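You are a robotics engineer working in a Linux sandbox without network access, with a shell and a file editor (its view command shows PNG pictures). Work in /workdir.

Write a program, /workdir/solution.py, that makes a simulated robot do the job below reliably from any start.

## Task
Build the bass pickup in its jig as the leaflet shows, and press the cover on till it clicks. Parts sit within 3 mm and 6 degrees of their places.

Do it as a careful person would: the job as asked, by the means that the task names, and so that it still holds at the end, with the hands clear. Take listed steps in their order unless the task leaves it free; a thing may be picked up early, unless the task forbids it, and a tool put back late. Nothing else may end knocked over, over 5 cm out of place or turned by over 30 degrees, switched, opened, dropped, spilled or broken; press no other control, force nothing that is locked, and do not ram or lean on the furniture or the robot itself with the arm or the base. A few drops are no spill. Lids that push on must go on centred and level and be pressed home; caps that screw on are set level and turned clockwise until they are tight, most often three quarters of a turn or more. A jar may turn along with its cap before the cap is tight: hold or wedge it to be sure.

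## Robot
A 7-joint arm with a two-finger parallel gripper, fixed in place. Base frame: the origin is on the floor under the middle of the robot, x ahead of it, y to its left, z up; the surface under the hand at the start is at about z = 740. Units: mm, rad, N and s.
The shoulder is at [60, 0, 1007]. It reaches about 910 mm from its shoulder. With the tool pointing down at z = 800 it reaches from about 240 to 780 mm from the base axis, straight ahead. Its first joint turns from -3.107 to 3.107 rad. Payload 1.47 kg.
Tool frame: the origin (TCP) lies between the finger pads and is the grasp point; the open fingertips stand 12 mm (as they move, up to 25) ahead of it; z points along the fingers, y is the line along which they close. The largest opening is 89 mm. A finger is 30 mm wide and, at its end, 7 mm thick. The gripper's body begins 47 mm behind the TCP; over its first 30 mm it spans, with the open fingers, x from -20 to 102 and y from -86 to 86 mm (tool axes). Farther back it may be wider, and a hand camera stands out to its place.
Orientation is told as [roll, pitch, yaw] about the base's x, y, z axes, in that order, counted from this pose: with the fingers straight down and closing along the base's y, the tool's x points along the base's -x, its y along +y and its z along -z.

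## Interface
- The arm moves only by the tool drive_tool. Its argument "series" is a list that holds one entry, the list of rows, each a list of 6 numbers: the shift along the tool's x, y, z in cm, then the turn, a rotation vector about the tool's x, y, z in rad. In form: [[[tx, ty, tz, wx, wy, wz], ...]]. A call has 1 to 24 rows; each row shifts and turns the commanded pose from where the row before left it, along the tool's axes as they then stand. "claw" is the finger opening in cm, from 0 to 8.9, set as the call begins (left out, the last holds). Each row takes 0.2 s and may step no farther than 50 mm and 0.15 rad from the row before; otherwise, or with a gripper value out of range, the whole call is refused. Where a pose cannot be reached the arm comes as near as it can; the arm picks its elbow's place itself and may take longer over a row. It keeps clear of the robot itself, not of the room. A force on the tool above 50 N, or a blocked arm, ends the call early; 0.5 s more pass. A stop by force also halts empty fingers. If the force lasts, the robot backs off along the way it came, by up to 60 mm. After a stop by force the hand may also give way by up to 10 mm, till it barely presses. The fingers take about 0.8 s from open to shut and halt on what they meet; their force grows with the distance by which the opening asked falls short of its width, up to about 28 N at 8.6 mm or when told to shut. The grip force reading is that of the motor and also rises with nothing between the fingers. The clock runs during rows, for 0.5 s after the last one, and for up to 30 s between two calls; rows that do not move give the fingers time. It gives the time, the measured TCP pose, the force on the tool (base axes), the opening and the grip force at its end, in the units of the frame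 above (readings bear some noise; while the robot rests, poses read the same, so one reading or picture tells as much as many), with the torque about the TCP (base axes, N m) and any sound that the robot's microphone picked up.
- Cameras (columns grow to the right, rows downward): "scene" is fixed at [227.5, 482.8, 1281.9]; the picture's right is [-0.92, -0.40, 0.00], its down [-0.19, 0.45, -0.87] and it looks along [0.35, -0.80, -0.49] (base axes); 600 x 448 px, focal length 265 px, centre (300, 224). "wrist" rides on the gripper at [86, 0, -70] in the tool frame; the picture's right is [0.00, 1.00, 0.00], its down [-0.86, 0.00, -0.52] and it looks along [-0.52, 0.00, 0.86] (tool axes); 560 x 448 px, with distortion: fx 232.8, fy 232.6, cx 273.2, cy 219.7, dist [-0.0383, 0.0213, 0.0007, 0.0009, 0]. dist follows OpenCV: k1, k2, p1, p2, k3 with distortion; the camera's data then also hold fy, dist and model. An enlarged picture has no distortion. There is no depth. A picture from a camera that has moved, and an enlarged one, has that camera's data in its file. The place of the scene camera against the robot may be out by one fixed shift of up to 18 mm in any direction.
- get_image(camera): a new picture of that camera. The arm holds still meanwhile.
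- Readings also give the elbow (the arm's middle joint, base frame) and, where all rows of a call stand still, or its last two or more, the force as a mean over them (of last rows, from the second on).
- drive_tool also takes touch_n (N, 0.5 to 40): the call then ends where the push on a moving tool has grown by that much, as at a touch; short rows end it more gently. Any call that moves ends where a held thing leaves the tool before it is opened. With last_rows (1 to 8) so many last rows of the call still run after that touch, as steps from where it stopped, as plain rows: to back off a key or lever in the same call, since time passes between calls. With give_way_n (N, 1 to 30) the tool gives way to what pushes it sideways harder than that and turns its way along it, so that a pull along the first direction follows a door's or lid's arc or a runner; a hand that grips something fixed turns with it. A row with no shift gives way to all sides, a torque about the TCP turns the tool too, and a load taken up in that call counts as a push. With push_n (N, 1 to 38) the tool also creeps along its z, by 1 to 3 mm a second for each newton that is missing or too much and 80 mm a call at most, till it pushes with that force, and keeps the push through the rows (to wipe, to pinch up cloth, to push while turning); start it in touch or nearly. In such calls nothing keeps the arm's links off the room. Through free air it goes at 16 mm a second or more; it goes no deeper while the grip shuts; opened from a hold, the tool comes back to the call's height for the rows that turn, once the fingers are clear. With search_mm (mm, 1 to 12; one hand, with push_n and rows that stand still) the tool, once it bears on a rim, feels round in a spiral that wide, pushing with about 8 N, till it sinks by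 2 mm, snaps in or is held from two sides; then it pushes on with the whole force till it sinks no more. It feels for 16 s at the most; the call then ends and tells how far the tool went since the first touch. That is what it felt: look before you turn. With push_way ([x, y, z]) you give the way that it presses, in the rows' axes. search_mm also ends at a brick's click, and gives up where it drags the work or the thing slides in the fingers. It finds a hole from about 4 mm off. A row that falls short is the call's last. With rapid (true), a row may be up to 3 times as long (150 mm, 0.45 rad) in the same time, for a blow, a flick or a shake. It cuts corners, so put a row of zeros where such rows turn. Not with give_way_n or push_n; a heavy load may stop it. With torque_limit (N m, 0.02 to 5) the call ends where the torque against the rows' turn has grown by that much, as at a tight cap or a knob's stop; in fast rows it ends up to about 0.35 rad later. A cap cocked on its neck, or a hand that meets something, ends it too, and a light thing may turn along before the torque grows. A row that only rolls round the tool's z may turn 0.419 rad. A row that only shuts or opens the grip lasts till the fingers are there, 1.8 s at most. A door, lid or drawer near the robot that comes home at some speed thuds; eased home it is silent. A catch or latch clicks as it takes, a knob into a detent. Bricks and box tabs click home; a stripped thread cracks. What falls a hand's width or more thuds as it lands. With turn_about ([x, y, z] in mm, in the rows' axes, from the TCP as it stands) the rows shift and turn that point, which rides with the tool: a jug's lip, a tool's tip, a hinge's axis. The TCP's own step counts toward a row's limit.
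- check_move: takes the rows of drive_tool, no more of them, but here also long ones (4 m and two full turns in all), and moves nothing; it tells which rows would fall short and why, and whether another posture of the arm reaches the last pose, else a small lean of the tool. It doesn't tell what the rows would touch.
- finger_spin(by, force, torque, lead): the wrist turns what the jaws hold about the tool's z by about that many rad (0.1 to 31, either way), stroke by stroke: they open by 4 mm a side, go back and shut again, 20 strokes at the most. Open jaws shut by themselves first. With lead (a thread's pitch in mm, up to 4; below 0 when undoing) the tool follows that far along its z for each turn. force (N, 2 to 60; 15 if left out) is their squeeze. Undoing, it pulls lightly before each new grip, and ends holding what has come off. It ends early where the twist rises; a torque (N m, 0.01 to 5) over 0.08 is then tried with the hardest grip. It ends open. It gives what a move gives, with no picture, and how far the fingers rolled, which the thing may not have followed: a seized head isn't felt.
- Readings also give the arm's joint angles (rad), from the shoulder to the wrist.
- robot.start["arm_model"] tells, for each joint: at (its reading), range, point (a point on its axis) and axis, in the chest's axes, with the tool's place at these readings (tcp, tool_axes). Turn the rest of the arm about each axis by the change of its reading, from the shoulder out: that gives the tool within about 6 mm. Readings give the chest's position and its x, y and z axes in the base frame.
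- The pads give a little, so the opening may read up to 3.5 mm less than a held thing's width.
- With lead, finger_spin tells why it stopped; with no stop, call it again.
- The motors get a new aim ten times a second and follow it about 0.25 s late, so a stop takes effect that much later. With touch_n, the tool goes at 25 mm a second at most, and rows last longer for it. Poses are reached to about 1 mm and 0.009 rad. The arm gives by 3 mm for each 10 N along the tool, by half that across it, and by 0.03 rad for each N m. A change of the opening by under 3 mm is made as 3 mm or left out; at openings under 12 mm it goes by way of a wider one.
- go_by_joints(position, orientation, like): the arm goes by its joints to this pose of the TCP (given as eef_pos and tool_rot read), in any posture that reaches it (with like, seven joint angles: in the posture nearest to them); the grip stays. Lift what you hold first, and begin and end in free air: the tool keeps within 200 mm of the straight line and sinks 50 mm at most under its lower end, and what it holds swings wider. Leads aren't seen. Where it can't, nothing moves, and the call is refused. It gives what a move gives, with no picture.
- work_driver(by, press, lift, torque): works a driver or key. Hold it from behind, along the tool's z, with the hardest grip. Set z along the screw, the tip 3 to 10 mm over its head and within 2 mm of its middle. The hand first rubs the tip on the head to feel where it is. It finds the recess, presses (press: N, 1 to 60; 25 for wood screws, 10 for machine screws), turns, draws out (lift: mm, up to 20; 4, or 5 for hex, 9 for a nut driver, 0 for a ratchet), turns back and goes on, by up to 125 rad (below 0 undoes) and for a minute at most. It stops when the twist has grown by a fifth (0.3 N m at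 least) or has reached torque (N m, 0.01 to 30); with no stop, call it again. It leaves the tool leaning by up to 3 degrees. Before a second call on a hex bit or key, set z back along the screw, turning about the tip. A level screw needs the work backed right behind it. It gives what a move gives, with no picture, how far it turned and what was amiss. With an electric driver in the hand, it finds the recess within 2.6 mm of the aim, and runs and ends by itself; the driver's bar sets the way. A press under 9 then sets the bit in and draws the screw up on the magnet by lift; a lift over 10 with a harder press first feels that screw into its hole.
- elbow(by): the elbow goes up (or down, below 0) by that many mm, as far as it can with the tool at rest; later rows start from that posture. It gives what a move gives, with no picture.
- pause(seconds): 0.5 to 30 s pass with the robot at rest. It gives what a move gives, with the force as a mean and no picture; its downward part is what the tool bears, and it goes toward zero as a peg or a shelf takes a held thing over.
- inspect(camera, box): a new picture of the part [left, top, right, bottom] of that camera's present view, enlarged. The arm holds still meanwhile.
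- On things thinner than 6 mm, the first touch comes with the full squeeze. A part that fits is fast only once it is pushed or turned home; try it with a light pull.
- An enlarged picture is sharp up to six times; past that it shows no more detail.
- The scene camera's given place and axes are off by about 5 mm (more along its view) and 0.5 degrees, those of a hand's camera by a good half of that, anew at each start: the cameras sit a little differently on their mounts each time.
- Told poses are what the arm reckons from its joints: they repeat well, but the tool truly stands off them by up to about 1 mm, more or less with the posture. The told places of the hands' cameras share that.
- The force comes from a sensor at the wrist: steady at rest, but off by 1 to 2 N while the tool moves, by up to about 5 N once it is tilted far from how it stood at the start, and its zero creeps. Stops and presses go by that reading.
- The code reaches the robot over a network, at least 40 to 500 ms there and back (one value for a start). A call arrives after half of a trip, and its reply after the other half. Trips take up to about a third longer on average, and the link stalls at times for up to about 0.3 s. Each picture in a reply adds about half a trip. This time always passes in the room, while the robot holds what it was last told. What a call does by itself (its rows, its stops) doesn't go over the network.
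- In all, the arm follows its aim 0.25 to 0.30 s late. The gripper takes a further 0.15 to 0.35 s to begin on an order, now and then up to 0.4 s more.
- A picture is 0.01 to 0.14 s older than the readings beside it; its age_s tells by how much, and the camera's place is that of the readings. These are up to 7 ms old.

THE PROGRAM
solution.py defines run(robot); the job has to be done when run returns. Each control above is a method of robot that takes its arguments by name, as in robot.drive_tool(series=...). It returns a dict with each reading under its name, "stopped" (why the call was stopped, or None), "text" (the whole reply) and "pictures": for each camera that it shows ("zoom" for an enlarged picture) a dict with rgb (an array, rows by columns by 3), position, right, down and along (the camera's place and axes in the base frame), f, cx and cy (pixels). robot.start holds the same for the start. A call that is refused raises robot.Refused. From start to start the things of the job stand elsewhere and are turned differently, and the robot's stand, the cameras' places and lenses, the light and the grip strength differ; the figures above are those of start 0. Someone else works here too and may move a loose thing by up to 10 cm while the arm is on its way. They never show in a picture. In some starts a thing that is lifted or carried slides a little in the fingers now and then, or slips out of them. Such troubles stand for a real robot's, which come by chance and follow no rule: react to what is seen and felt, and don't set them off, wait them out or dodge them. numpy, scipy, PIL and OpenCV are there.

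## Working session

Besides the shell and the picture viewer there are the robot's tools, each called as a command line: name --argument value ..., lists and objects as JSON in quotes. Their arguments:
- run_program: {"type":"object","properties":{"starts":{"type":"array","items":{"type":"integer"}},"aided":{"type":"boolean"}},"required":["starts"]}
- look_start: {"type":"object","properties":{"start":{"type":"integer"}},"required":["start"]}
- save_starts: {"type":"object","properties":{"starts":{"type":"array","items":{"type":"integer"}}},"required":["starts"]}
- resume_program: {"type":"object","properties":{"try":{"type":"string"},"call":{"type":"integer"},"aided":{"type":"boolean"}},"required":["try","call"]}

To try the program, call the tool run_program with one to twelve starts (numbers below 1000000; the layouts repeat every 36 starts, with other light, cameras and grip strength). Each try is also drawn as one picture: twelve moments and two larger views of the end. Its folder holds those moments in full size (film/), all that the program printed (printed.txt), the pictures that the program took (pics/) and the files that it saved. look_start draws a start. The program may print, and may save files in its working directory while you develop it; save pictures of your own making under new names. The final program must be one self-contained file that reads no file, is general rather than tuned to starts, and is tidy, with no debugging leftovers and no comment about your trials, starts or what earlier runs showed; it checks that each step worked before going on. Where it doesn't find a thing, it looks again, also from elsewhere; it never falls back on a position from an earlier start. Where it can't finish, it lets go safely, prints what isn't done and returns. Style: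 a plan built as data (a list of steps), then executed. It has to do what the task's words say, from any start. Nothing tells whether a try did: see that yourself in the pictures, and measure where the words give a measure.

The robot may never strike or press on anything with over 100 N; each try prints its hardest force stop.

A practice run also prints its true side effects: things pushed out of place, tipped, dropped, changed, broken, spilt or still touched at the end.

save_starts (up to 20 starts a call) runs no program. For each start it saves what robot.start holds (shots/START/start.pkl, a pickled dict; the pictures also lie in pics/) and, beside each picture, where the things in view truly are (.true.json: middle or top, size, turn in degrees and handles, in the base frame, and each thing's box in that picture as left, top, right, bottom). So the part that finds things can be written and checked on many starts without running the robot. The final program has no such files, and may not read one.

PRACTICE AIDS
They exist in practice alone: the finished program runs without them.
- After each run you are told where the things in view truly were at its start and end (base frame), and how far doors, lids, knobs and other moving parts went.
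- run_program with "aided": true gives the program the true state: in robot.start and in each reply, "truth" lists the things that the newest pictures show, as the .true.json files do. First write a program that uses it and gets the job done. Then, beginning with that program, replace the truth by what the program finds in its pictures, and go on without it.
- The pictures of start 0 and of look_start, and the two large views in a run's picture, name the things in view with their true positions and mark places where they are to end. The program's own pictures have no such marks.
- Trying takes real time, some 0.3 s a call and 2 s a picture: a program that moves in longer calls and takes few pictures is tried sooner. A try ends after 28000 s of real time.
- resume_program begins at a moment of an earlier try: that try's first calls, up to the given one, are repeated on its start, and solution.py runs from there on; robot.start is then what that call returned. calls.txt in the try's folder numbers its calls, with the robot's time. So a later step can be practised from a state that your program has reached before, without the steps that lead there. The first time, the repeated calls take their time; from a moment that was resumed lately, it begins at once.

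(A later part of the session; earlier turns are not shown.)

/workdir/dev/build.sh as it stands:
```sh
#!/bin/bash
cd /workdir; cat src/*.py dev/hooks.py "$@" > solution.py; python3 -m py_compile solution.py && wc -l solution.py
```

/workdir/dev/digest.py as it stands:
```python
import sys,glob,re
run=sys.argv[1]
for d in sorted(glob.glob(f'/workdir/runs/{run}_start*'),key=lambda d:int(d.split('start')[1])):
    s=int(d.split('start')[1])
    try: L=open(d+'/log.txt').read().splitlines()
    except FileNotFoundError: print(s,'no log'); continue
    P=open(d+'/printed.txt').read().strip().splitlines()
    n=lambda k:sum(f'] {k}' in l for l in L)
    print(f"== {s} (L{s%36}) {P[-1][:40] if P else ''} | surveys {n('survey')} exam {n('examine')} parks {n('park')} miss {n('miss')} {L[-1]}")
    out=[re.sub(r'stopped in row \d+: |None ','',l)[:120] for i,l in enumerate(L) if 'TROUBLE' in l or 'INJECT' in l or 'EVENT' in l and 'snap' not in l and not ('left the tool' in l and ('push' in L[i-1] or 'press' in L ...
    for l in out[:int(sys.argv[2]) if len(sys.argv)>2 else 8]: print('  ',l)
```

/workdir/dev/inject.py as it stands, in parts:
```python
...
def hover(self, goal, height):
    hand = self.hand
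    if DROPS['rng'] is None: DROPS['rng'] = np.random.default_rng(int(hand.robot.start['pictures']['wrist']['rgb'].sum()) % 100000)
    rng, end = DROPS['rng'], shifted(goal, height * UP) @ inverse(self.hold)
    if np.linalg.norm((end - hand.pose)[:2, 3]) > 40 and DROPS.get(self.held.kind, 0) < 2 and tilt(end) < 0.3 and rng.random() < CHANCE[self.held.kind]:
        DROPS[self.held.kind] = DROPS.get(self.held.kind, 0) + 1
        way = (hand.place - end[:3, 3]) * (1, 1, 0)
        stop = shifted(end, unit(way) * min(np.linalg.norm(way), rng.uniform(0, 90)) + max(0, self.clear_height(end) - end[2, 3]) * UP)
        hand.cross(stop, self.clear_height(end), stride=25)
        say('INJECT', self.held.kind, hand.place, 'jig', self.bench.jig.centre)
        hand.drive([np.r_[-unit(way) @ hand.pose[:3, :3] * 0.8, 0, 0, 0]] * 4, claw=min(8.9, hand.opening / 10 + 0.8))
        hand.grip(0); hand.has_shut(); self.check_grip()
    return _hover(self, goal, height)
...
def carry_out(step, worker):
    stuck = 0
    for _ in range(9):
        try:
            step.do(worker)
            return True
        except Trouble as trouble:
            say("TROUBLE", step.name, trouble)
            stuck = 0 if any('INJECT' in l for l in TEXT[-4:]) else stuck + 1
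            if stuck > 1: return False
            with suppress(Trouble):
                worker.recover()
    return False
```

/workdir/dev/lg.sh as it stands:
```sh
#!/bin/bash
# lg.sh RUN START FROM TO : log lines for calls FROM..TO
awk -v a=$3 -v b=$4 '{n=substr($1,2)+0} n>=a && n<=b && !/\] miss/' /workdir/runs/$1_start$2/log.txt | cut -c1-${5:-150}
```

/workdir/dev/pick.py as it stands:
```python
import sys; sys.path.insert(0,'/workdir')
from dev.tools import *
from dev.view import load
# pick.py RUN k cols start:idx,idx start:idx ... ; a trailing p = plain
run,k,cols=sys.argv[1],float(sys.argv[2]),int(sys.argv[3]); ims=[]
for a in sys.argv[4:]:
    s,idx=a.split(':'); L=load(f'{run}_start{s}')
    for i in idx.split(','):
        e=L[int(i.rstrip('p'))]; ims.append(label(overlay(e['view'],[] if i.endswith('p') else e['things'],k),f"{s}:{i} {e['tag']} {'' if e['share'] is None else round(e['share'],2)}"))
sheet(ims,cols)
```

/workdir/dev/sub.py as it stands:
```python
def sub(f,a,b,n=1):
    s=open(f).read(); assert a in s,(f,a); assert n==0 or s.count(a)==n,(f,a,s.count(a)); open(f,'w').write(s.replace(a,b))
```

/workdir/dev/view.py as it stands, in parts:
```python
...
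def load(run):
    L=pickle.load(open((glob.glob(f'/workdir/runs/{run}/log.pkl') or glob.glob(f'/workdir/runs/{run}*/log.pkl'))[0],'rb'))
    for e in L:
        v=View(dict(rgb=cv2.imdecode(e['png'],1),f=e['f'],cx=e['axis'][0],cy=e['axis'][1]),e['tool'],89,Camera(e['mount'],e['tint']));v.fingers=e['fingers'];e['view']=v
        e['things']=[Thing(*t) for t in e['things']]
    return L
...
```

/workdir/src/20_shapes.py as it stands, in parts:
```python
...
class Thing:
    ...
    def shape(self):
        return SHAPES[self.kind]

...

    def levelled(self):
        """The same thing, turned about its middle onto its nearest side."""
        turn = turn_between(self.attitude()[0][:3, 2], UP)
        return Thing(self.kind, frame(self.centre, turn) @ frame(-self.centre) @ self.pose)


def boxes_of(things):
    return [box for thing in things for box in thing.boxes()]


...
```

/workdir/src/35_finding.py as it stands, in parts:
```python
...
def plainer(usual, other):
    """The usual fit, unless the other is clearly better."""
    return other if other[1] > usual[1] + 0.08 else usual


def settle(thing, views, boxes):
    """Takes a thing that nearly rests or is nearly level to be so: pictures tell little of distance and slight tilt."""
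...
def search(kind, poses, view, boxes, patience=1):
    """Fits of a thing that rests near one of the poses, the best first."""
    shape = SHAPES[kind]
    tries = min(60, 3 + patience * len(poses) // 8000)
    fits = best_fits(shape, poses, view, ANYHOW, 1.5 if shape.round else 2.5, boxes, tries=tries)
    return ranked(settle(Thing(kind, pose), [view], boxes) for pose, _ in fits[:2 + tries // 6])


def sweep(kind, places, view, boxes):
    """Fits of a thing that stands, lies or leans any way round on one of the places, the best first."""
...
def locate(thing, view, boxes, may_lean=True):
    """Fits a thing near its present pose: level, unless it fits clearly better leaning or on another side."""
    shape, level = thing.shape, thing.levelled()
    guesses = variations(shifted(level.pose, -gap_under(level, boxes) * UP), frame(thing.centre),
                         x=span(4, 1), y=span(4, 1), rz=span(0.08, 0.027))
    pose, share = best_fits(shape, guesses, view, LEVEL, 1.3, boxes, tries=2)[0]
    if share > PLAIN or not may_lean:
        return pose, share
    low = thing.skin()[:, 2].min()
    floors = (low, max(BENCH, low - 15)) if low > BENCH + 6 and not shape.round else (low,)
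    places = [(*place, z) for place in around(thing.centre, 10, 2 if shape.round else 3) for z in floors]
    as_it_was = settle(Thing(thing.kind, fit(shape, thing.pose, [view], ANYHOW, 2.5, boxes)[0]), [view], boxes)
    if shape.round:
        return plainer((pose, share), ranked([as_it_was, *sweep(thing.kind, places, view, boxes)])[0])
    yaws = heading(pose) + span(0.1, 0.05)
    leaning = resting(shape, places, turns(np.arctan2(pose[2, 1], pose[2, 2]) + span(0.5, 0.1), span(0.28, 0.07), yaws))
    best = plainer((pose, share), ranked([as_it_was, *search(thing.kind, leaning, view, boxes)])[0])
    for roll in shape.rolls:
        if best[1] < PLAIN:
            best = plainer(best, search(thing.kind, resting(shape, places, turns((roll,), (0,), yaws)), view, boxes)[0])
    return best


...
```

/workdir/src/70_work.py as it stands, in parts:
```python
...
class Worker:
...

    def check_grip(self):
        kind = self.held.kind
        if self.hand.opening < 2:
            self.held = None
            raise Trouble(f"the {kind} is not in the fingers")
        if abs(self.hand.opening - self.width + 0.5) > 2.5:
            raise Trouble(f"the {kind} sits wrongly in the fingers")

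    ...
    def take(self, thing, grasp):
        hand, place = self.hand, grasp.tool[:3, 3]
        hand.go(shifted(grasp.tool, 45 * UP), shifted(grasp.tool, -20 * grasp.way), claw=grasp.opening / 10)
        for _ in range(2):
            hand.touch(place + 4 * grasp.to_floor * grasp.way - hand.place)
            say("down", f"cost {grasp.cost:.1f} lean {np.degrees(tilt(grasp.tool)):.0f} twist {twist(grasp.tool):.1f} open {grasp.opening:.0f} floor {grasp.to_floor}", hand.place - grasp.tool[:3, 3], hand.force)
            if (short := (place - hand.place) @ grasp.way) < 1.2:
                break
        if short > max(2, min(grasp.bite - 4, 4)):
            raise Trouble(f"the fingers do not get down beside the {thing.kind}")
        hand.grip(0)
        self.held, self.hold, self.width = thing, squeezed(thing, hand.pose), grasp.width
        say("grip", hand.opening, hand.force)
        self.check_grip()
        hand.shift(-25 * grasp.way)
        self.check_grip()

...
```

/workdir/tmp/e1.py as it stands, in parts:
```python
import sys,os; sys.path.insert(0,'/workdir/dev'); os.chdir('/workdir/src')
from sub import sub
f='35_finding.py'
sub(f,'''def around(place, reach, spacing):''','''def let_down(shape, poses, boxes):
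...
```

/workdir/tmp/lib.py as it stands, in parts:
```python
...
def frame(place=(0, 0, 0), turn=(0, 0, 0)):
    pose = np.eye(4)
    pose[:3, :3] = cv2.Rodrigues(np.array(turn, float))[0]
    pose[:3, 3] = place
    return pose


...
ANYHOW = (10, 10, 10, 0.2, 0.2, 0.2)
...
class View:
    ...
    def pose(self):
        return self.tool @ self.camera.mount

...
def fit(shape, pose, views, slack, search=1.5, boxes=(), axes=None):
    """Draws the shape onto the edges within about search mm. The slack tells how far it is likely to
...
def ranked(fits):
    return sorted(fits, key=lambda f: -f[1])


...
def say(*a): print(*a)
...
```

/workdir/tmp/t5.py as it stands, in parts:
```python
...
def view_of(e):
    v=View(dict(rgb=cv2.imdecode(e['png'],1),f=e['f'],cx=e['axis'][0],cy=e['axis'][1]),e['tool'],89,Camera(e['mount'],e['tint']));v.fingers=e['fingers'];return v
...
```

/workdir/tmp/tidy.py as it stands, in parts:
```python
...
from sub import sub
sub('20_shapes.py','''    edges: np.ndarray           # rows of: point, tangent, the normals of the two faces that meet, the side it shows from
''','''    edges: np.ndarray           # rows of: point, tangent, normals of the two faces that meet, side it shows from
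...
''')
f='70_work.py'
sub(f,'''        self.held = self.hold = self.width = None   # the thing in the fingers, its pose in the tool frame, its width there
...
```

run_program --starts '[150,183,155,161,181,185]'

```text
start 150: the program ran to its end; ended at 685 s after 328 calls; force stops 0; side effects: none; picture: runs/028_start150/film.png
truly, at the start (base frame, mm): pickup base plate middle [368.0, -178.0, 751.0], turned 12.0 degrees; ceramic bar magnet middle [419.0, 52.0, 744.0], turned -106.0 degrees; wound bass coil middle [603.0, -291.0, 746.0], turned 68.0 degrees; wound bass coil middle [675.0, -281.0, 746.0], turned -87.0 degrees; steel pole piece middle [469.0, -107.0, 751.0], turned 40.0 degrees; steel pole piece middle [715.0, -37.0, 751.0], turned -81.0 degrees; steel pole piece middle [630.0, -112.0, 751.0], turned -29.0 degrees; steel pole piece middle [691.0, 169.0, 751.0], turned -179.0 degrees; steel pole piece middle [374.0, -44.0, 751.0], turned 141.0 degrees; steel pole piece middle [578.0, -171.0, 751.0], turned 65.0 degrees; steel pole piece middle [696.0, -88.0, 751.0], turned 119.0 degrees; bass pickup cover middle [666.0, 68.0, 751.0], turned 167.0 degrees; pole piece stand middle [507.0, 135.0, 748.0], turned -90.0 degrees; plate rest middle [482.0, -210.0, 745.0], turned -90.0 degrees; pickup leaflet middle [858.0, -106.0, 873.0], turned -97.0 degrees
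truly, at the end (base frame, mm): pickup base plate middle [548.0, -49.0, 767.0], turned 90.0 degrees; wound bass coil middle [536.0, -50.0, 772.0], turned 90.0 degrees; wound bass coil middle [560.0, -49.0, 772.0], turned -90.0 degrees; steel pole piece middle [536.0, -59.0, 771.0], turned 64.0 degrees; steel pole piece middle [715.0, -37.0, 751.0], turned -81.0 degrees; steel pole piece middle [630.0, -112.0, 751.0], turned -29.0 degrees; steel pole piece middle [691.0, 169.0, 751.0], turned -179.0 degrees; steel pole piece middle [560.0, -39.0, 771.0], turned 154.0 degrees; steel pole piece middle [578.0, -171.0, 751.0], turned 65.0 degrees; steel pole piece middle [560.0, -78.0, 771.0], turned -76.0 degrees; steel pole piece middle [696.0, -88.0, 751.0], turned 119.0 degrees; bass pickup cover middle [548.0, -49.0, 771.0], turned -90.0 degrees; plate rest middle [482.0, -210.0, 745.0], turned -90.0 degrees; pole piece stand middle [507.0, 135.0, 748.0], turned -90.0 degrees; pickup leaflet middle [858.0, -106.0, 873.0], turned -97.0 degrees
The pickup is built.

start 183: the program ran to its end; ended at 814 s after 378 calls; force stops 0; side effects: none; picture: runs/028_start183/film.png
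truly, at the start (base frame, mm): pickup base plate middle [344.0, -238.0, 751.0], turned 176.0 degrees; ceramic bar magnet middle [647.0, -92.0, 744.0], turned -173.0 degrees; wound bass coil middle [628.0, -154.0, 746.0], turned -158.0 degrees; wound bass coil middle [699.0, -276.0, 746.0], turned -43.0 degrees; steel pole piece middle [441.0, 12.0, 751.0], turned 142.0 degrees; steel pole piece middle [643.0, 138.0, 751.0], turned -9.0 degrees; steel pole piece middle [632.0, 69.0, 751.0], turned -90.0 degrees; steel pole piece middle [449.0, 155.0, 751.0], turned -92.0 degrees; steel pole piece middle [401.0, 55.0, 751.0], turned -93.0 degrees; steel pole piece middle [665.0, 204.0, 751.0], turned 13.0 degrees; steel pole piece middle [580.0, 59.0, 751.0], turned -1.0 degrees; steel pole piece middle [648.0, 166.0, 751.0], turned -125.0 degrees; bass pickup cover middle [677.0, 4.0, 751.0], turned -1.0 degrees; pole piece stand middle [507.0, 135.0, 748.0], turned -90.0 degrees; plate rest middle [482.0, -210.0, 745.0], turned -90.0 degrees; pickup leaflet middle [863.0, -50.0, 873.0], turned -87.0 degrees
truly, at the end (base frame, mm): pickup base plate middle [547.0, -50.0, 767.0], turned -90.0 degrees; wound bass coil middle [559.0, -50.0, 772.0], turned -90.0 degrees; wound bass coil middle [536.0, -50.0, 772.0], turned -89.0 degrees; steel pole piece middle [559.0, -79.0, 771.0], turned 131.0 degrees; steel pole piece middle [632.0, 69.0, 751.0], turned -90.0 degrees; steel pole piece middle [560.0, -41.0, 771.0], turned -169.0 degrees; steel pole piece middle [401.0, 55.0, 751.0], turned -93.0 degrees; steel pole piece middle [536.0, -59.0, 771.0], turned -15.0 degrees; bass pickup cover middle [547.0, -50.0, 771.0], turned -90.0 degrees; plate rest middle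 [482.0, -210.0, 745.0], turned -90.0 degrees; pole piece stand middle [507.0, 135.0, 748.0], turned -90.0 degrees; pickup leaflet middle [863.0, -50.0, 873.0], turned -87.0 degrees
The pickup is built.

start 155: the program ran to its end; ended at 990 s after 350 calls; force stops 0; side effects: bp cover is still touched; picture: runs/028_start155/film.png
truly, at the start (base frame, mm): pickup base plate middle [407.0, -205.0, 751.0], turned -71.0 degrees; ceramic bar magnet middle [481.0, 10.0, 744.0], turned -165.0 degrees; wound bass coil middle [722.0, -67.0, 746.0], turned 145.0 degrees; wound bass coil middle [646.0, -201.0, 746.0], turned -98.0 degrees; steel pole piece middle [472.0, -62.0, 751.0], turned 72.0 degrees; steel pole piece middle [457.0, 83.0, 751.0], turned 67.0 degrees; steel pole piece middle [384.0, 83.0, 751.0], turned -157.0 degrees; steel pole piece middle [547.0, -146.0, 751.0], turned 165.0 degrees; steel pole piece middle [695.0, 39.0, 751.0], turned -147.0 degrees; steel pole piece middle [712.0, 8.0, 751.0], turned -113.0 degrees; steel pole piece middle [748.0, 47.0, 751.0], turned -158.0 degrees; bass pickup cover middle [701.0, 138.0, 751.0], turned 34.0 degrees; plate rest middle [532.0, -210.0, 745.0], turned -90.0 degrees
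truly, at the end (base frame, mm): pickup base plate middle [597.0, -50.0, 767.0], turned 90.0 degrees; wound bass coil middle [608.0, -51.0, 772.0], turned 90.0 degrees; wound bass coil middle [585.0, -49.0, 772.0], turned -90.0 degrees; steel pole piece middle [608.0, -79.0, 771.0], turned 73.0 degrees; steel pole piece middle [457.0, 83.0, 751.0], turned 67.0 degrees; steel pole piece middle [384.0, 83.0, 751.0], turned -157.0 degrees; steel pole piece middle [608.0, -41.0, 771.0], turned 168.0 degrees; steel pole piece middle [585.0, -59.0, 771.0], turned -152.0 degrees; steel pole piece middle [712.0, 8.0, 751.0], turned -114.0 degrees; steel pole piece middle [748.0, 47.0, 751.0], turned -158.0 degrees; bass pickup cover middle [692.0, -30.0, 862.0], turned -76.0 degrees; pickup leaflet middle [925.0, -57.0, 873.0], turned -91.0 degrees; pole piece stand middle [557.0, 135.0, 748.0], turned -90.0 degrees; plate rest middle [532.0, -210.0, 745.0], turned -90.0 degrees
Not done: cover over the coils; press the cover till it clicks

start 161: the program ran to its end; ended at 733 s after 341 calls; force stops 0; side effects: none; picture: runs/028_start161/film.png
truly, at the start (base frame, mm): pickup base plate middle [433.0, -241.0, 751.0], turned 52.0 degrees; ceramic bar magnet middle [409.0, 39.0, 744.0], turned -161.0 degrees; wound bass coil middle [593.0, -293.0, 746.0], turned -5.0 degrees; wound bass coil middle [758.0, -106.0, 746.0], turned -55.0 degrees; steel pole piece middle [486.0, 1.0, 751.0], turned -155.0 degrees; steel pole piece middle [673.0, -51.0, 751.0], turned 70.0 degrees; steel pole piece middle [735.0, 142.0, 751.0], turned 43.0 degrees; steel pole piece middle [667.0, -203.0, 751.0], turned -116.0 degrees; steel pole piece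 middle [632.0, -174.0, 751.0], turned -19.0 degrees; steel pole piece middle [747.0, 88.0, 751.0], turned 9.0 degrees; steel pole piece middle [671.0, -23.0, 751.0], turned -30.0 degrees; steel pole piece middle [466.0, -78.0, 751.0], turned -159.0 degrees; bass pickup cover middle [688.0, 228.0, 751.0], turned 161.0 degrees; pole piece stand middle [557.0, 135.0, 748.0], turned -90.0 degrees; tuner washer middle [646.0, 480.0, 761.0], turned -90.0 degrees; brass tuner nut middle [688.0, 480.0, 763.0], turned -90.0 degrees
truly, at the end (base frame, mm): pickup base plate middle [597.0, -49.0, 767.0], turned 90.0 degrees; wound bass coil middle [586.0, -49.0, 772.0], turned 90.0 degrees; wound bass coil middle [610.0, -49.0, 772.0], turned -90.0 degrees; steel pole piece middle [610.0, -39.0, 771.0], turned -166.0 degrees; steel pole piece middle [673.0, -51.0, 751.0], turned 70.0 degrees; steel pole piece middle [735.0, 142.0, 751.0], turned 43.0 degrees; steel pole piece middle [667.0, -203.0, 751.0], turned -116.0 degrees; steel pole piece middle [586.0, -58.0, 771.0], turned -10.0 degrees; steel pole piece middle [747.0, 88.0, 751.0], turned 9.0 degrees; steel pole piece middle [671.0, -23.0, 751.0], turned -30.0 degrees; steel pole piece middle [610.0, -77.0, 771.0], turned -130.0 degrees; bass pickup cover middle [597.0, -49.0, 771.0], turned 90.0 degrees; plate rest middle [532.0, -210.0, 745.0], turned -90.0 degrees; pole piece stand middle [557.0, 135.0, 748.0], turned -90.0 degrees; pickup leaflet middle [911.0, -26.0, 873.0], turned -89.0 degrees
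The pickup is built.

start 181: the program ran to its end; ended at 859 s after 397 calls; force stops 0; side effects: none; picture: runs/028_start181/film.png
truly, at the start (base frame, mm): pickup base plate middle [400.0, -56.0, 751.0], turned -141.0 degrees; ceramic bar magnet middle [431.0, 62.0, 744.0], turned -149.0 degrees; wound bass coil middle [618.0, -132.0, 746.0], turned -170.0 degrees; wound bass coil middle [646.0, -219.0, 746.0], turned -116.0 degrees; steel pole piece middle [379.0, 231.0, 751.0], turned -135.0 degrees; steel pole piece middle [630.0, 197.0, 751.0], turned -72.0 degrees; steel pole piece middle [340.0, 150.0, 751.0], turned -165.0 degrees; steel pole piece middle [675.0, -40.0, 751.0], turned 155.0 degrees; steel pole piece middle [713.0, -81.0, 751.0], turned 92.0 degrees; steel pole piece middle [430.0, 196.0, 751.0], turned 68.0 degrees; steel pole piece middle [368.0, 68.0, 751.0], turned -136.0 degrees; steel pole piece middle [682.0, 24.0, 751.0], turned -44.0 degrees; bass pickup cover middle [660.0, 135.0, 751.0], turned -167.0 degrees; pole piece stand middle [507.0, 185.0, 748.0], turned -90.0 degrees; tuner washer middle [596.0, 530.0, 761.0], turned -90.0 degrees; tuner washer middle [596.0, 570.0, 761.0], turned -90.0 degrees
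truly, at the end (base frame, mm): pickup base plate middle [547.0, 0.0, 767.0], turned -90.0 degrees; wound bass coil middle [536.0, 0.0, 772.0], turned -90.0 degrees; wound bass coil middle [560.0, 0.0, 772.0], turned -90.0 degrees; steel pole piece middle [560.0, 9.0, 771.0], turned -162.0 degrees; steel pole piece middle [340.0, 150.0, 751.0], turned -165.0 degrees; steel pole piece middle [675.0, -40.0, 751.0], turned 155.0 degrees; steel pole piece middle [713.0, -81.0, 751.0], turned 92.0 degrees; steel pole piece middle [536.0, -9.0, 771.0], turned 50.0 degrees; steel pole piece middle [560.0, -29.0, 771.0], turned -131.0 degrees; steel pole piece middle [682.0, 24.0, 751.0], turned -44.0 degrees; bass pickup cover middle [547.0, 0.0, 771.0], turned -90.0 degrees; plate rest middle [482.0, -160.0, 745.0], turned -90.0 degrees; pole piece stand middle [507.0, 185.0, 748.0], turned -90.0 degrees; pickup leaflet middle [877.0, 17.0, 873.0], turned -90.0 degrees
The pickup is built.

start 185: the program ran to its end; ended at 636 s after 268 calls; force stops 0; side effects: none; picture: runs/028_start185/film.png
truly, at the start (base frame, mm): pickup base plate middle [703.0, -235.0, 751.0], turned -22.0 degrees; ceramic bar magnet middle [699.0, 71.0, 744.0], turned 69.0 degrees; wound bass coil middle [700.0, -126.0, 746.0], turned 116.0 degrees; wound bass coil middle [455.0, 43.0, 746.0], turned 172.0 degrees; steel pole piece middle [477.0, 286.0, 751.0], turned -39.0 degrees; steel pole piece middle [576.0, -175.0, 751.0], turned 30.0 degrees; steel pole piece middle [742.0, -55.0, 751.0], turned -108.0 degrees; steel pole piece middle [386.0, -6.0, 751.0], turned 61.0 degrees; steel pole piece middle [650.0, 132.0, 751.0], turned 160.0 degrees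; steel pole piece middle [522.0, 64.0, 751.0], turned -106.0 degrees; steel pole piece middle [489.0, 91.0, 751.0], turned 98.0 degrees; steel pole piece middle [635.0, -111.0, 751.0], turned 169.0 degrees; bass pickup cover middle [396.0, 158.0, 751.0], turned -171.0 degrees; plate rest middle [532.0, -160.0, 745.0], turned -90.0 degrees; pole piece stand middle [557.0, 185.0, 748.0], turned -90.0 degrees
truly, at the end (base frame, mm): pickup base plate middle [597.0, 1.0, 767.0], turned 90.0 degrees; wound bass coil middle [609.0, 0.0, 772.0], turned 90.0 degrees; wound bass coil middle [586.0, 1.0, 772.0], turned 91.0 degrees; steel pole piece middle [609.0, 10.0, 771.0], turned -71.0 degrees; steel pole piece middle [742.0, -55.0, 751.0], turned -108.0 degrees; steel pole piece middle [609.0, -28.0, 771.0], turned 69.0 degrees; steel pole piece middle [650.0, 132.0, 751.0], turned 160.0 degrees; steel pole piece middle [522.0, 64.0, 751.0], turned -106.0 degrees; steel pole piece middle [586.0, -8.0, 771.0], turned 73.0 degrees; steel pole piece middle [635.0, -111.0, 751.0], turned 169.0 degrees; bass pickup cover middle [597.0, 1.0, 771.0], turned 90.0 degrees; plate rest middle [532.0, -160.0, 745.0], turned -90.0 degrees; pole piece stand middle [557.0, 185.0, 748.0], turned -90.0 degrees; pickup leaflet middle [917.0, 29.0, 873.0], turned -87.0 degrees
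The pickup is built.
```

```bash
cd /workdir; python3 dev/digest.py 028 30 | cut -c1-170; n=$(grep "INJECT cover" runs/028_start155/log.txt | head -1 | sed 's/^\[\([0-9]*\).*/\1/'); dev/lg.sh 028 155 $n 9999 200
```

```text
== 150 (L6) The pickup is built. | surveys 3 exam 1 parks 1 miss 1 [328 p86] cpu 116
   [196 p43] INJECT cover [561.1 -34.  829.7] jig [546.1 -49.5 748. ]
   [199 p43] TROUBLE cover over the coils the cover is not in the fingers
   [249 p64] INJECT cover [575.4 -46.5 838.7] jig [546.1 -49.5 748. ]
   [252 p64] TROUBLE cover over the coils the cover is not in the fingers
== 155 (L11) Not done: cover over the coils; press th | surveys 3 exam 10 parks 0 miss 1 [350 p111] cpu 352
   [196 p42] INJECT cover [609.4 -28.3 828.4] jig [596.8 -50.  748. ]
   [199 p42] TROUBLE cover over the coils the cover is not in the fingers
   [270 p75] TROUBLE cover over the coils the cover is not where it was
   [349 p111] TROUBLE cover over the coils the cover sits wrongly in the fingers
== 161 (L17) The pickup is built. | surveys 3 exam 4 parks 0 miss 0 [341 p92] cpu 104
   [91 p30] TROUBLE magnet into the plate's recess the magnet is not in the fingers
   [270 p69] INJECT cover [599.7 -38.3 830.5] jig [597.1 -49.8 748. ]
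   [273 p69] TROUBLE cover over the coils the cover is not in the fingers
== 181 (L1) The pickup is built. | surveys 4 exam 3 parks 2 miss 0 [397 p111] cpu 152
   [202 p45] INJECT cover [569.5  27.1 828.7] jig [547.1   0.3 748. ]
   [205 p45] TROUBLE cover over the coils the cover is not in the fingers
   [257 p66] INJECT cover [563.    0.5 862.1] jig [547.1   0.3 748. ]
   [260 p66] TROUBLE cover over the coils the cover is not in the fingers
   [335 p91] TROUBLE cover over the coils the cover is not where it was
== 183 (L3) The pickup is built. | surveys 3 exam 4 parks 3 miss 0 [378 p98] cpu 114
   [216 p51] INJECT cover [570.8 -38.7 829.4] jig [546.1 -49.2 748. ]
   [219 p51] TROUBLE cover over the coils the cover is not in the fingers
   [278 p71] INJECT cover [509.8 -55.8 828.5] jig [546.1 -49.2 748. ]
   [281 p71] TROUBLE cover over the coils the cover is not in the fingers
== 185 (L5) The pickup is built. | surveys 2 exam 1 parks 0 miss 1 [268 p65] cpu 178
   [196 p42] INJECT cover [590.6   3.3 830.5] jig [596.9  -0.2 748. ]
   [199 p42] TROUBLE cover over the coils the cover is not in the fingers
[196 p42] INJECT cover [609.4 -28.3 828.4] jig [596.8 -50.  748. ]
[199 p42] TROUBLE cover over the coils the cover is not in the fingers
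[202 p43] placed cover 0.28 [-0.8  0.1 -0.9] [1.2 0.7 1.4]
[231 p56] unwind [-1.492, 0.511, 2.046, 2.129, -0.468, 1.295, -0.82]
[233 p56] unwound [0.372, -0.199, -0.014, 2.155, -0.002, 1.187, -1.208]
[244 p62] examine cover 3 [695.8 -29.5 752. ] yaw -76.5 tilt 27.5 0.58
[250 p65] examine pole 5 [618.5 -15.3 764.7] yaw 179.4 tilt 90.0 0.38
[256 p68] examine pole 2 [ 516.6 -246.   754.4] yaw 0.7 tilt 81.0 0.23
[262 p71] examine pole 3 [711.6   8.3 740. ] yaw 5.4 tilt 0.0 0.85
[262 p71] survey jig(597,-50,0) stand(557,135,0) rest(532,-210,0) pole(457,84,0) pole(384,83,0) pole(461,174,0) pole(748,47,0) cover(691,-31,27) pole(712,8,0)
[264 p72] look cover [695.8 -30.4 752.9] yaw -76.4 tilt 25.5 0.44 moved [ 0.  -0.9  0.9]
[266 p73] look cover [695.6 -29.4 751.9] yaw -76.4 tilt 27.5 0.56 moved [-0.2  0.2 -0.1]
[268 p74] look cover [695.9 -29.9 752. ] yaw -76.4 tilt 27.7 0.51 moved [ 0.1 -0.3 -0. ]
[270 p75] look cover [695.9 -29.4 752.1] yaw -76.3 tilt 27.4 0.56 moved [0.1 0.1 0.1]
[270 p75] TROUBLE cover over the coils the cover is not where it was
[272 p76] placed cover 0.34 [-0.4  0.3 -1.5] [0.8 1.  2.4]
[299 p88] unwind [-0.707, 0.284, 1.489, 1.892, -0.307, 1.239, -0.695]
[301 p88] unwound [0.394, 0.042, 0.257, 1.895, -0.007, 1.201, -0.92]
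[314 p95] examine cover 1 [686.  -32.  771.4] yaw -76.4 tilt 27.7 0.82
[320 p98] examine pole 1 [747.9  46.4 740. ] yaw 70.8 tilt 0.0 0.89
[326 p101] examine pole 4 [ 569.9 -119.8  764.3] yaw -3.0 tilt 90.0 0.34
[332 p104] examine pole 2 [ 543.2 -222.   754.5] yaw -94.2 tilt 70.6 0.24
[338 p107] examine pole 1 [684.3  14.4 744.8] yaw 86.7 tilt 90.0 0.23
[344 p110] examine pole 2 [537.6 117.7 758.5] yaw 81.4 tilt 19.9 0.28
[344 p110] survey jig(597,-50,0) stand(557,134,0) rest(532,-210,0) pole(461,175,0) pole(384,82,0) pole(457,82,0) cover(691,-31,28) pole(748,46,0)
[346 p111] look cover [685.8 -32.1 771.5] yaw -76.5 tilt 27.8 0.8 moved [-0.2 -0.1  0.1]
[348 p111] down cost 8.1 lean 16 twist 1.9 open 62 floor False [ 0.2 -1.1  0.1] [-0.6  0.3  0.5]
[349 p111] grip 55.6 [-0.6  0.3  0.7]
[349 p111] TROUBLE cover over the coils the cover sits wrongly in the fingers
[350 p111] cpu 352
```

View /workdir/runs/028_start155/film.png

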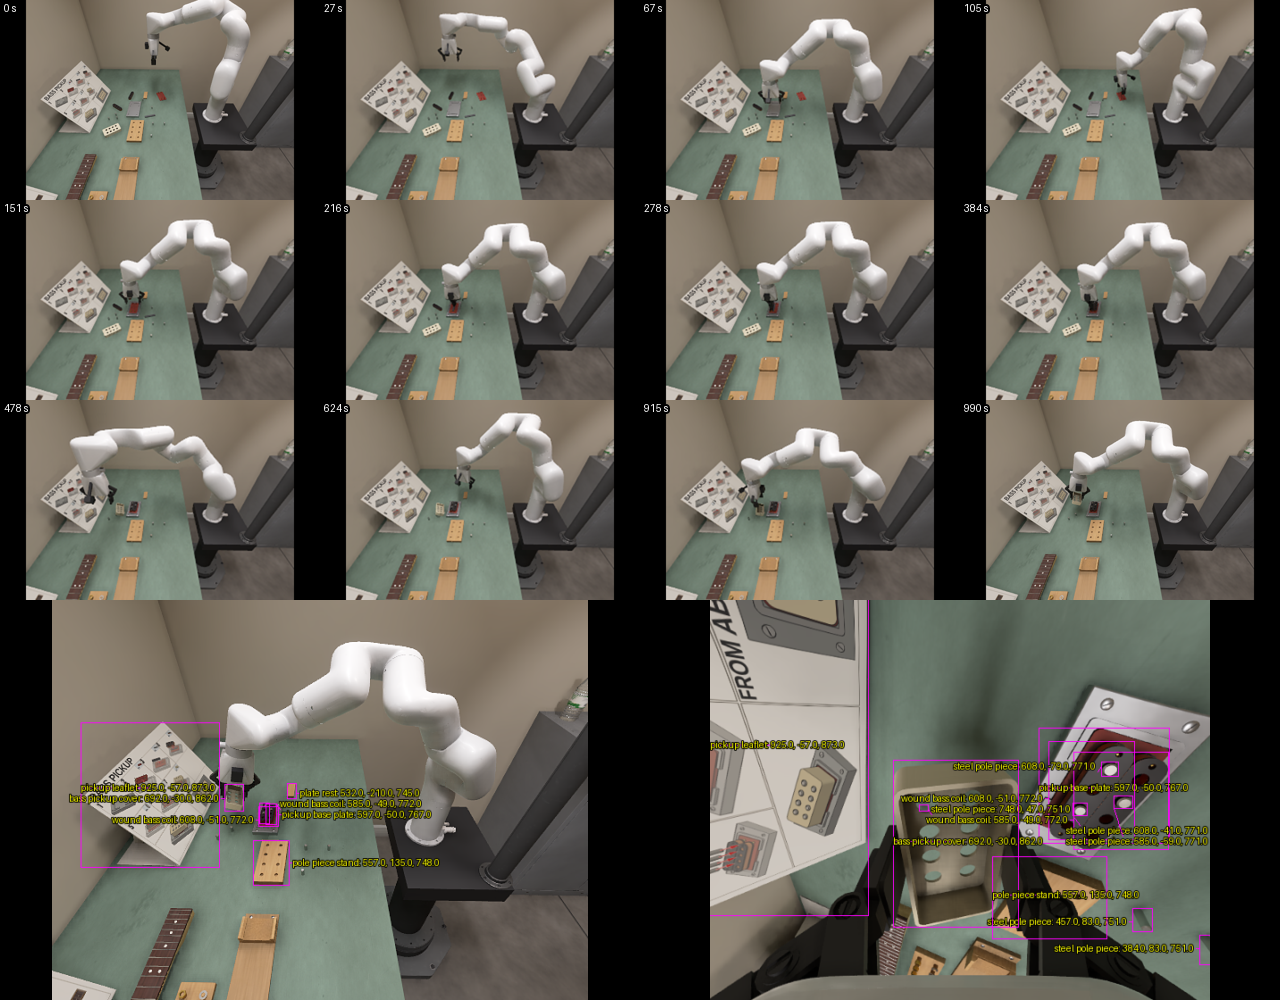

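```bash
cd /workdir && dev/lg.sh 028 181 260 397 190 | grep -v "unw"; echo; dev/lg.sh 028 161 84 150 230 | grep -v unw; python3 dev/pick.py 028 0.7 4 155:62,72,95,111 181:88,89,90,91
```

```text
[260 p66] TROUBLE cover over the coils the cover is not in the fingers
[262 p67] placed cover 0.33 [-1.1  0.1 -0.7] [1.3 0.4 1.2]
[304 p86] examine pole 1 [682.1  24.3 740. ] yaw 44.6 tilt 0.0 0.83
[304 p86] survey jig(547,0,0) stand(507,185,0) cover(634,-3,0) rest(482,-160,0) pole(675,-39,0) pole(713,-82,0) pole(339,149,0) pole(630,196,0) pole(682,24,0)
[306 p87] look cover [634.4  -4.1 762. ] yaw 87.3 tilt 0.0 0.8 moved [ 0.3 -1.3  0. ]
[308 p87] down cost 6.0 lean 0 twist 1.5 open 62 floor False [ 0.3 -0.1 -0.2] [ 0.1 -0.2  0.1]
[309 p87] grip 52.5 [ 0.1 -0.4  0.4]
[313 p88] hover cover 0.71 slid [-0.2  0.1  0.1] [ 0.4 -0.3 -1.6]
[315 p88] park cover [380.  -0. 762.] yaw 90.0 tilt 0.0 [-0.1  0.6  0.2] [-0.1 -0.5  1. ]
[319 p89] look cover [380.5   0.5 762. ] yaw 90.4 tilt 0.1 0.67 moved [0.5 0.5 0. ]
[321 p89] down cost 3.3 lean 65 twist 4.9 open 62 floor False [-0.4 -0.2  0.5] [-0.2 -0.1  0.8]
[322 p89] grip 52.5 [-0.3 -0.3  0.8]
[325 p90] hover cover 0.76 slid [-0.5 -0.   0.3] [ 0.5  2.5 -7.5]
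[327 p90] park cover [380.   -8.9 780.1] yaw 90.0 tilt 54.4 [ 0.3  0.3 -0.2] [-0.3 -0.2  0.6]
[335 p91] look cover [400.4 -34.  768.6] yaw 96.2 tilt 87.1 0.35 moved [20.4 -4.5 28.6]
[335 p91] TROUBLE cover over the coils the cover is not where it was
[338 p92] placed cover 0.32 [-0.9 -0.8 -1.1] [1.  1.  1.3]
[374 p108] survey jig(547,0,0) stand(507,184,0) cover(355,-68,0) rest(482,-159,0) pole(340,149,0) pole(629,197,0) pole(675,-39,0) pole(714,-81,0) pole(681,25,0)
[376 p109] look cover [355.5 -67.4 740. ] yaw 96.1 tilt 0.1 0.95 moved [0.7 0.2 0. ]
[378 p109] down cost 0.0 lean 0 twist 1.9 open 62 floor False [ 0.4 -0.1  0.1] [-0.1 -0.1  0.3]
[379 p109] grip 52.5 [-0.1 -0.2  0.4]
[382 p110] hover cover 0.9 slid [ 0.3  0.2 -0.1] [-1.6  1.9  2.7]
[384 p110] touch [-0.1  0.2  1.5] fall 0.0 [-0.1 -0.3  1.3]
[388 p111] placed cover 0.95 [-0.  -0.1  1.6] [0.1 0.2 1.7]
[390 p111] press 1.08 [ 0.  -0.3  0.9] [0.2 0.1]
[393 p111] press 1.08 [-0.5 -0.2  1. ] [0.7 0. ]
[394 p111] EVENT snap None [550.8, 0.0, 806.2]
[394 p111] push 24 -0.02 [-5.3 -0.9 19.6] True
[397 p111] cpu 152

[85 p29] press 0.27 [-0.1 -0.1  1.2] [ 1.  -0.6]
[88 p30] look magnet [409.4  38.8 740. ] yaw 18.8 tilt 0.0 0.84 moved [ 0.4 -0.2  0. ]
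[90 p30] down cost 0.2 lean 0 twist 3.4 open 22 floor False [ 0.5 -0.6  0. ] [ 0.  -0.4  0.6]
[91 p30] grip 0.0 [ 0.  -0.3  0.6]
[91 p30] TROUBLE magnet into the plate's recess the magnet is not in the fingers
[94 p31] placed magnet 0.67 [-1.  -0.1  8. ] [1.1 0.3 8.5]
[96 p31] press -8.0 [-0.1 -0.2  1.9] [ 0.1 -0.6]
[99 p31] press -8.0 [0.1 0.1 0.6] [0.2 0.3]
[102 p31] press -7.0 [ 0.1 -0.2  0.4] [0.3 0.6]
[145 p50] examine pole 1 [ 666.6 -202.8  740. ] yaw -9.3 tilt 0.0 0.81
[145 p50] survey jig(597,-50,0) stand(557,136,0) cover(687,228,0) rest(532,-210,0) coil(758,-107,0) coil(594,-293,0) magnet(445,99,0) pole(466,-78,0) pole(487,1,0) pole(632,-174,0) pole(671,-24,0) pole(673,-52,0) pole(735,142,0) p
[147 p51] look magnet [444.5  98.2 740. ] yaw 16.2 tilt 0.0 0.85 moved [-0.1 -0.4 -0. ]
[149 p51] down cost 0.2 lean 0 twist 3.2 open 22 floor False [ 0.3 -0.   0.2] [0.1 0.1 0.7]
[150 p51] grip 11.9 [0.1 0.2 0.8]
```

View /workdir/tmp/a.png

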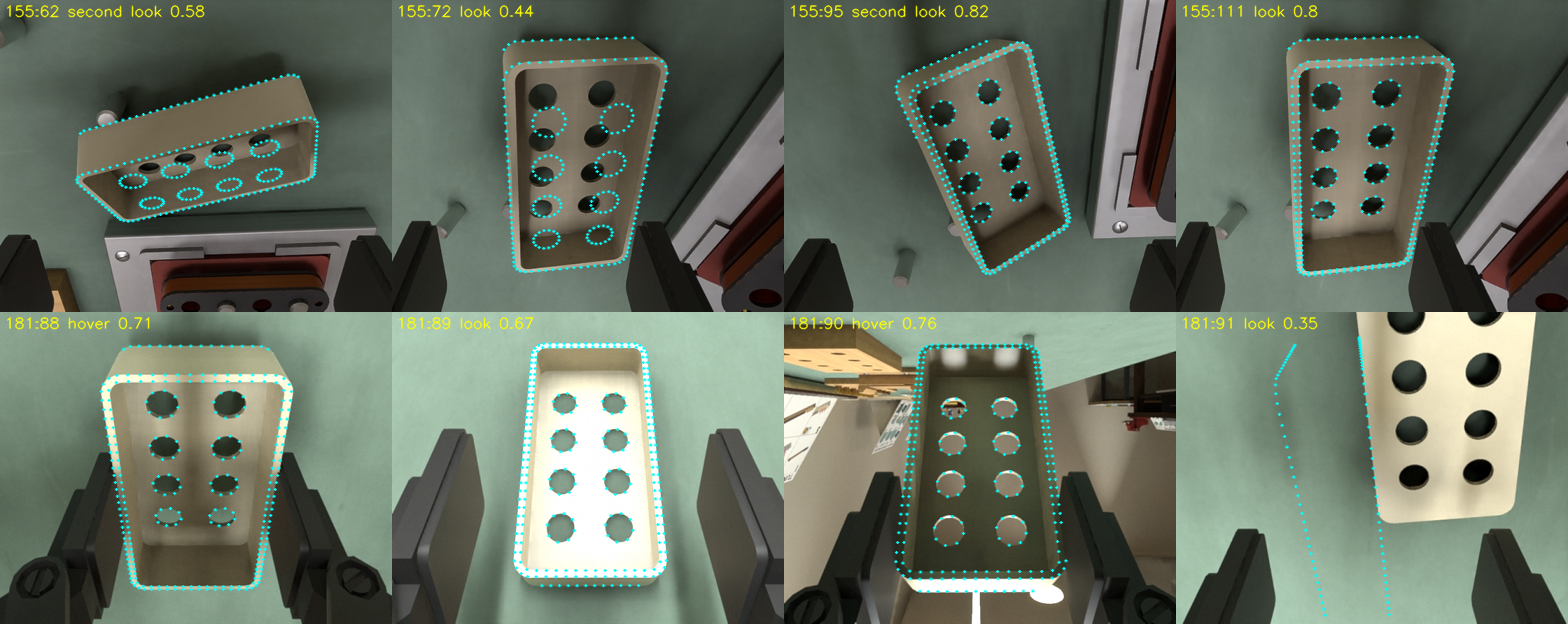

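```bash
cd /workdir && cat > tmp/e2.py <<'EOF'
import sys,os; sys.path.insert(0,'/workdir/dev'); os.chdir('/workdir/src')
from sub import sub
sub('20_shapes.py','''    def levelled(self):
''','''    def overturned(self):
        """The same thing in the same place, but the other way up."""
        middle = self.shape.middle
        return Thing(self.kind, self.pose @ frame(middle, (np.pi, 0, 0)) @ frame(-middle))

    def levelled(self):
''')
f='35_finding.py'
sub(f,'''    as_it_was = settle(Thing(thing.kind, fit(shape, thing.pose, [view], ANYHOW, 2.5, boxes)[0]), [view], boxes)
    if shape.round:
        return plainer((pose, share), ranked([as_it_was, *sweep(thing.kind, places, view, boxes)])[0])
''','''    near = [settle(Thing(thing.kind, fit(shape, guess.pose, [view], ANYHOW, 2.5, boxes)[0]), [view], boxes)
            for guess in ([thing] if shape.reversible else [thing, thing.overturned()])]
    if shape.round:
        return plainer((pose, share), ranked(near + sweep(thing.kind, places, view, boxes))[0])
''')
sub(f,'''ranked([as_it_was, *search(thing.kind, leaning, view, boxes)])[0])''','''ranked(near + search(thing.kind, leaning, view, boxes))[0])''')
f='70_work.py'
sub(f,'''    def check_grip(self):
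''','''    def check_grip(self, leeway=2.5):
''')
sub(f,'''        if abs(self.hand.opening - self.width + 0.5) > 2.5:''','''        if abs(self.hand.opening - self.width + 0.5) > leeway:''')
sub(f,'''        say("grip", hand.opening, hand.force)
        self.check_grip()
''','''        say("grip", hand.opening, hand.force)
        self.check_grip(max(2.5, 0.12 * grasp.width))       # a wide thing squares itself only once it is lifted
''')
EOF
python3 tmp/e2.py; cat > tmp/t8.py <<'EOF'
import sys,time; sys.path.insert(0,'/workdir')
from tmp.t5 import *
def lk(name,idx):
    L=pickle.load(open(f'/workdir/runs/{name}/log.pkl','rb'))
    for i in idx if idx else [i for i,e in enumerate(L) if e['tag']=='look' and e['things'][0][0] in('cover','plate')]:
        e=L[i]; boxes=boxes_of([Thing(*t) for t in next(x for x in L[i::-1] if x['known'])['known']]); th=Thing(*e['things'][0]); t=time.time()
        v=view_of(e); p,s=locate(th,v,boxes); o=th.overturned(); so=settle(Thing(th.kind,fit(th.shape,o.pose,[v],ANYHOW,2.5,boxes)[0]),[v],boxes)[1]
        print(name,i,th.kind,round(e['share'],2),round(s,2),'flipped',round(so,2),'up',th.pose[2,2].round(2),p[2,2].round(2),f'{time.time()-t:.1f}s',flush=True)
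lk('028_start155',[61,62,72,73,111])
for n in ('028_start181','026_start154','026_start178','024_start81','024_start96','024_start107'): lk(n,None)
EOF
export OMP_NUM_THREADS=1 OPENBLAS_NUM_THREADS=1; timeout 550 python3 tmp/t8.py
```

```text
028_start155 61 cover 0.58 0.86 flipped 0.86 up 0.89 -0.88 2.7s
028_start155 62 cover 0.58 0.76 flipped 0.76 up 0.89 -0.89 4.4s
028_start155 72 cover 0.44 0.8 flipped 0.8 up 0.9 -0.88 4.3s
028_start155 73 cover 0.56 0.84 flipped 0.84 up 0.89 -0.89 2.8s
028_start155 111 cover 0.8 0.8 flipped 0.51 up -0.88 -0.88 2.9s
028_start181 24 plate 0.93 0.88 flipped 0.0 up 1.0 1.0 0.4s
028_start181 45 cover 0.95 0.94 flipped 0.43 up 1.0 1.0 0.4s
028_start181 66 cover 0.91 0.52 flipped 0.0 up 0.85 0.85 7.8s
028_start181 87 cover 0.8 0.8 flipped 0.5 up -1.0 -1.0 0.5s
028_start181 89 cover 0.67 0.67 flipped 0.45 up -1.0 -1.0 4.7s
028_start181 91 cover 0.35 0.33 flipped 0.2 up -0.05 -0.05 4.7s
028_start181 109 cover 0.95 0.93 flipped 0.43 up 1.0 1.0 0.4s
026_start154 21 plate 0.96 0.96 flipped 0.0 up 1.0 1.0 2.1s
026_start154 95 cover 0.96 0.95 flipped 0.43 up 1.0 1.0 0.4s
026_start178 24 plate 0.95 0.91 flipped 0.0 up 1.0 1.0 0.4s
026_start178 60 cover 0.98 0.88 flipped 0.4 up 1.0 1.0 0.4s
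024_start81 21 plate 0.94 0.94 flipped 0.0 up 1.0 1.0 2.1s
024_start81 57 cover 0.92 0.9 flipped 0.4 up 1.0 1.0 0.4s
024_start96 21 plate 0.94 0.95 flipped 0.0 up 0.99 0.99 2.1s
024_start96 57 cover 0.95 0.95 flipped 0.42 up 1.0 1.0 0.4s
024_start107 27 plate 0.94 0.94 flipped 0.0 up 0.97 0.97 2.0s
024_start107 82 cover 0.98 0.97 flipped 0.44 up 1.0 1.0 0.4s
```

```bash
cd /workdir && cp -r src old/src_h && sed -e 's/^CHANCE = .*/CHANCE = dict(plate=0.45, magnet=0.45, coil=0.5, pole=0.4, cover=0.0)/' -e 's/rng.uniform(0, 90)/rng.uniform(3, 45)/' -e 's/            if stuck > 1: return False//' -e 's/^                worker.recover()/                worker.recover()\n            if stuck > 2: return False/' dev/inject.py > dev/inject_near.py && tail -16 dev/inject_near.py && dev/build.sh dev/inject_near.py
```

```text
_Worker.hover = hover

def carry_out(step, worker):
    stuck = 0
    for _ in range(9):
        try:
            step.do(worker)
            return True
        except Trouble as trouble:
            say("TROUBLE", step.name, trouble)
            stuck = 0 if any('INJECT' in l for l in TEXT[-4:]) else stuck + 1

            with suppress(Trouble):
                worker.recover()
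            if stuck > 2: return False
    return False
1688 solution.py
```

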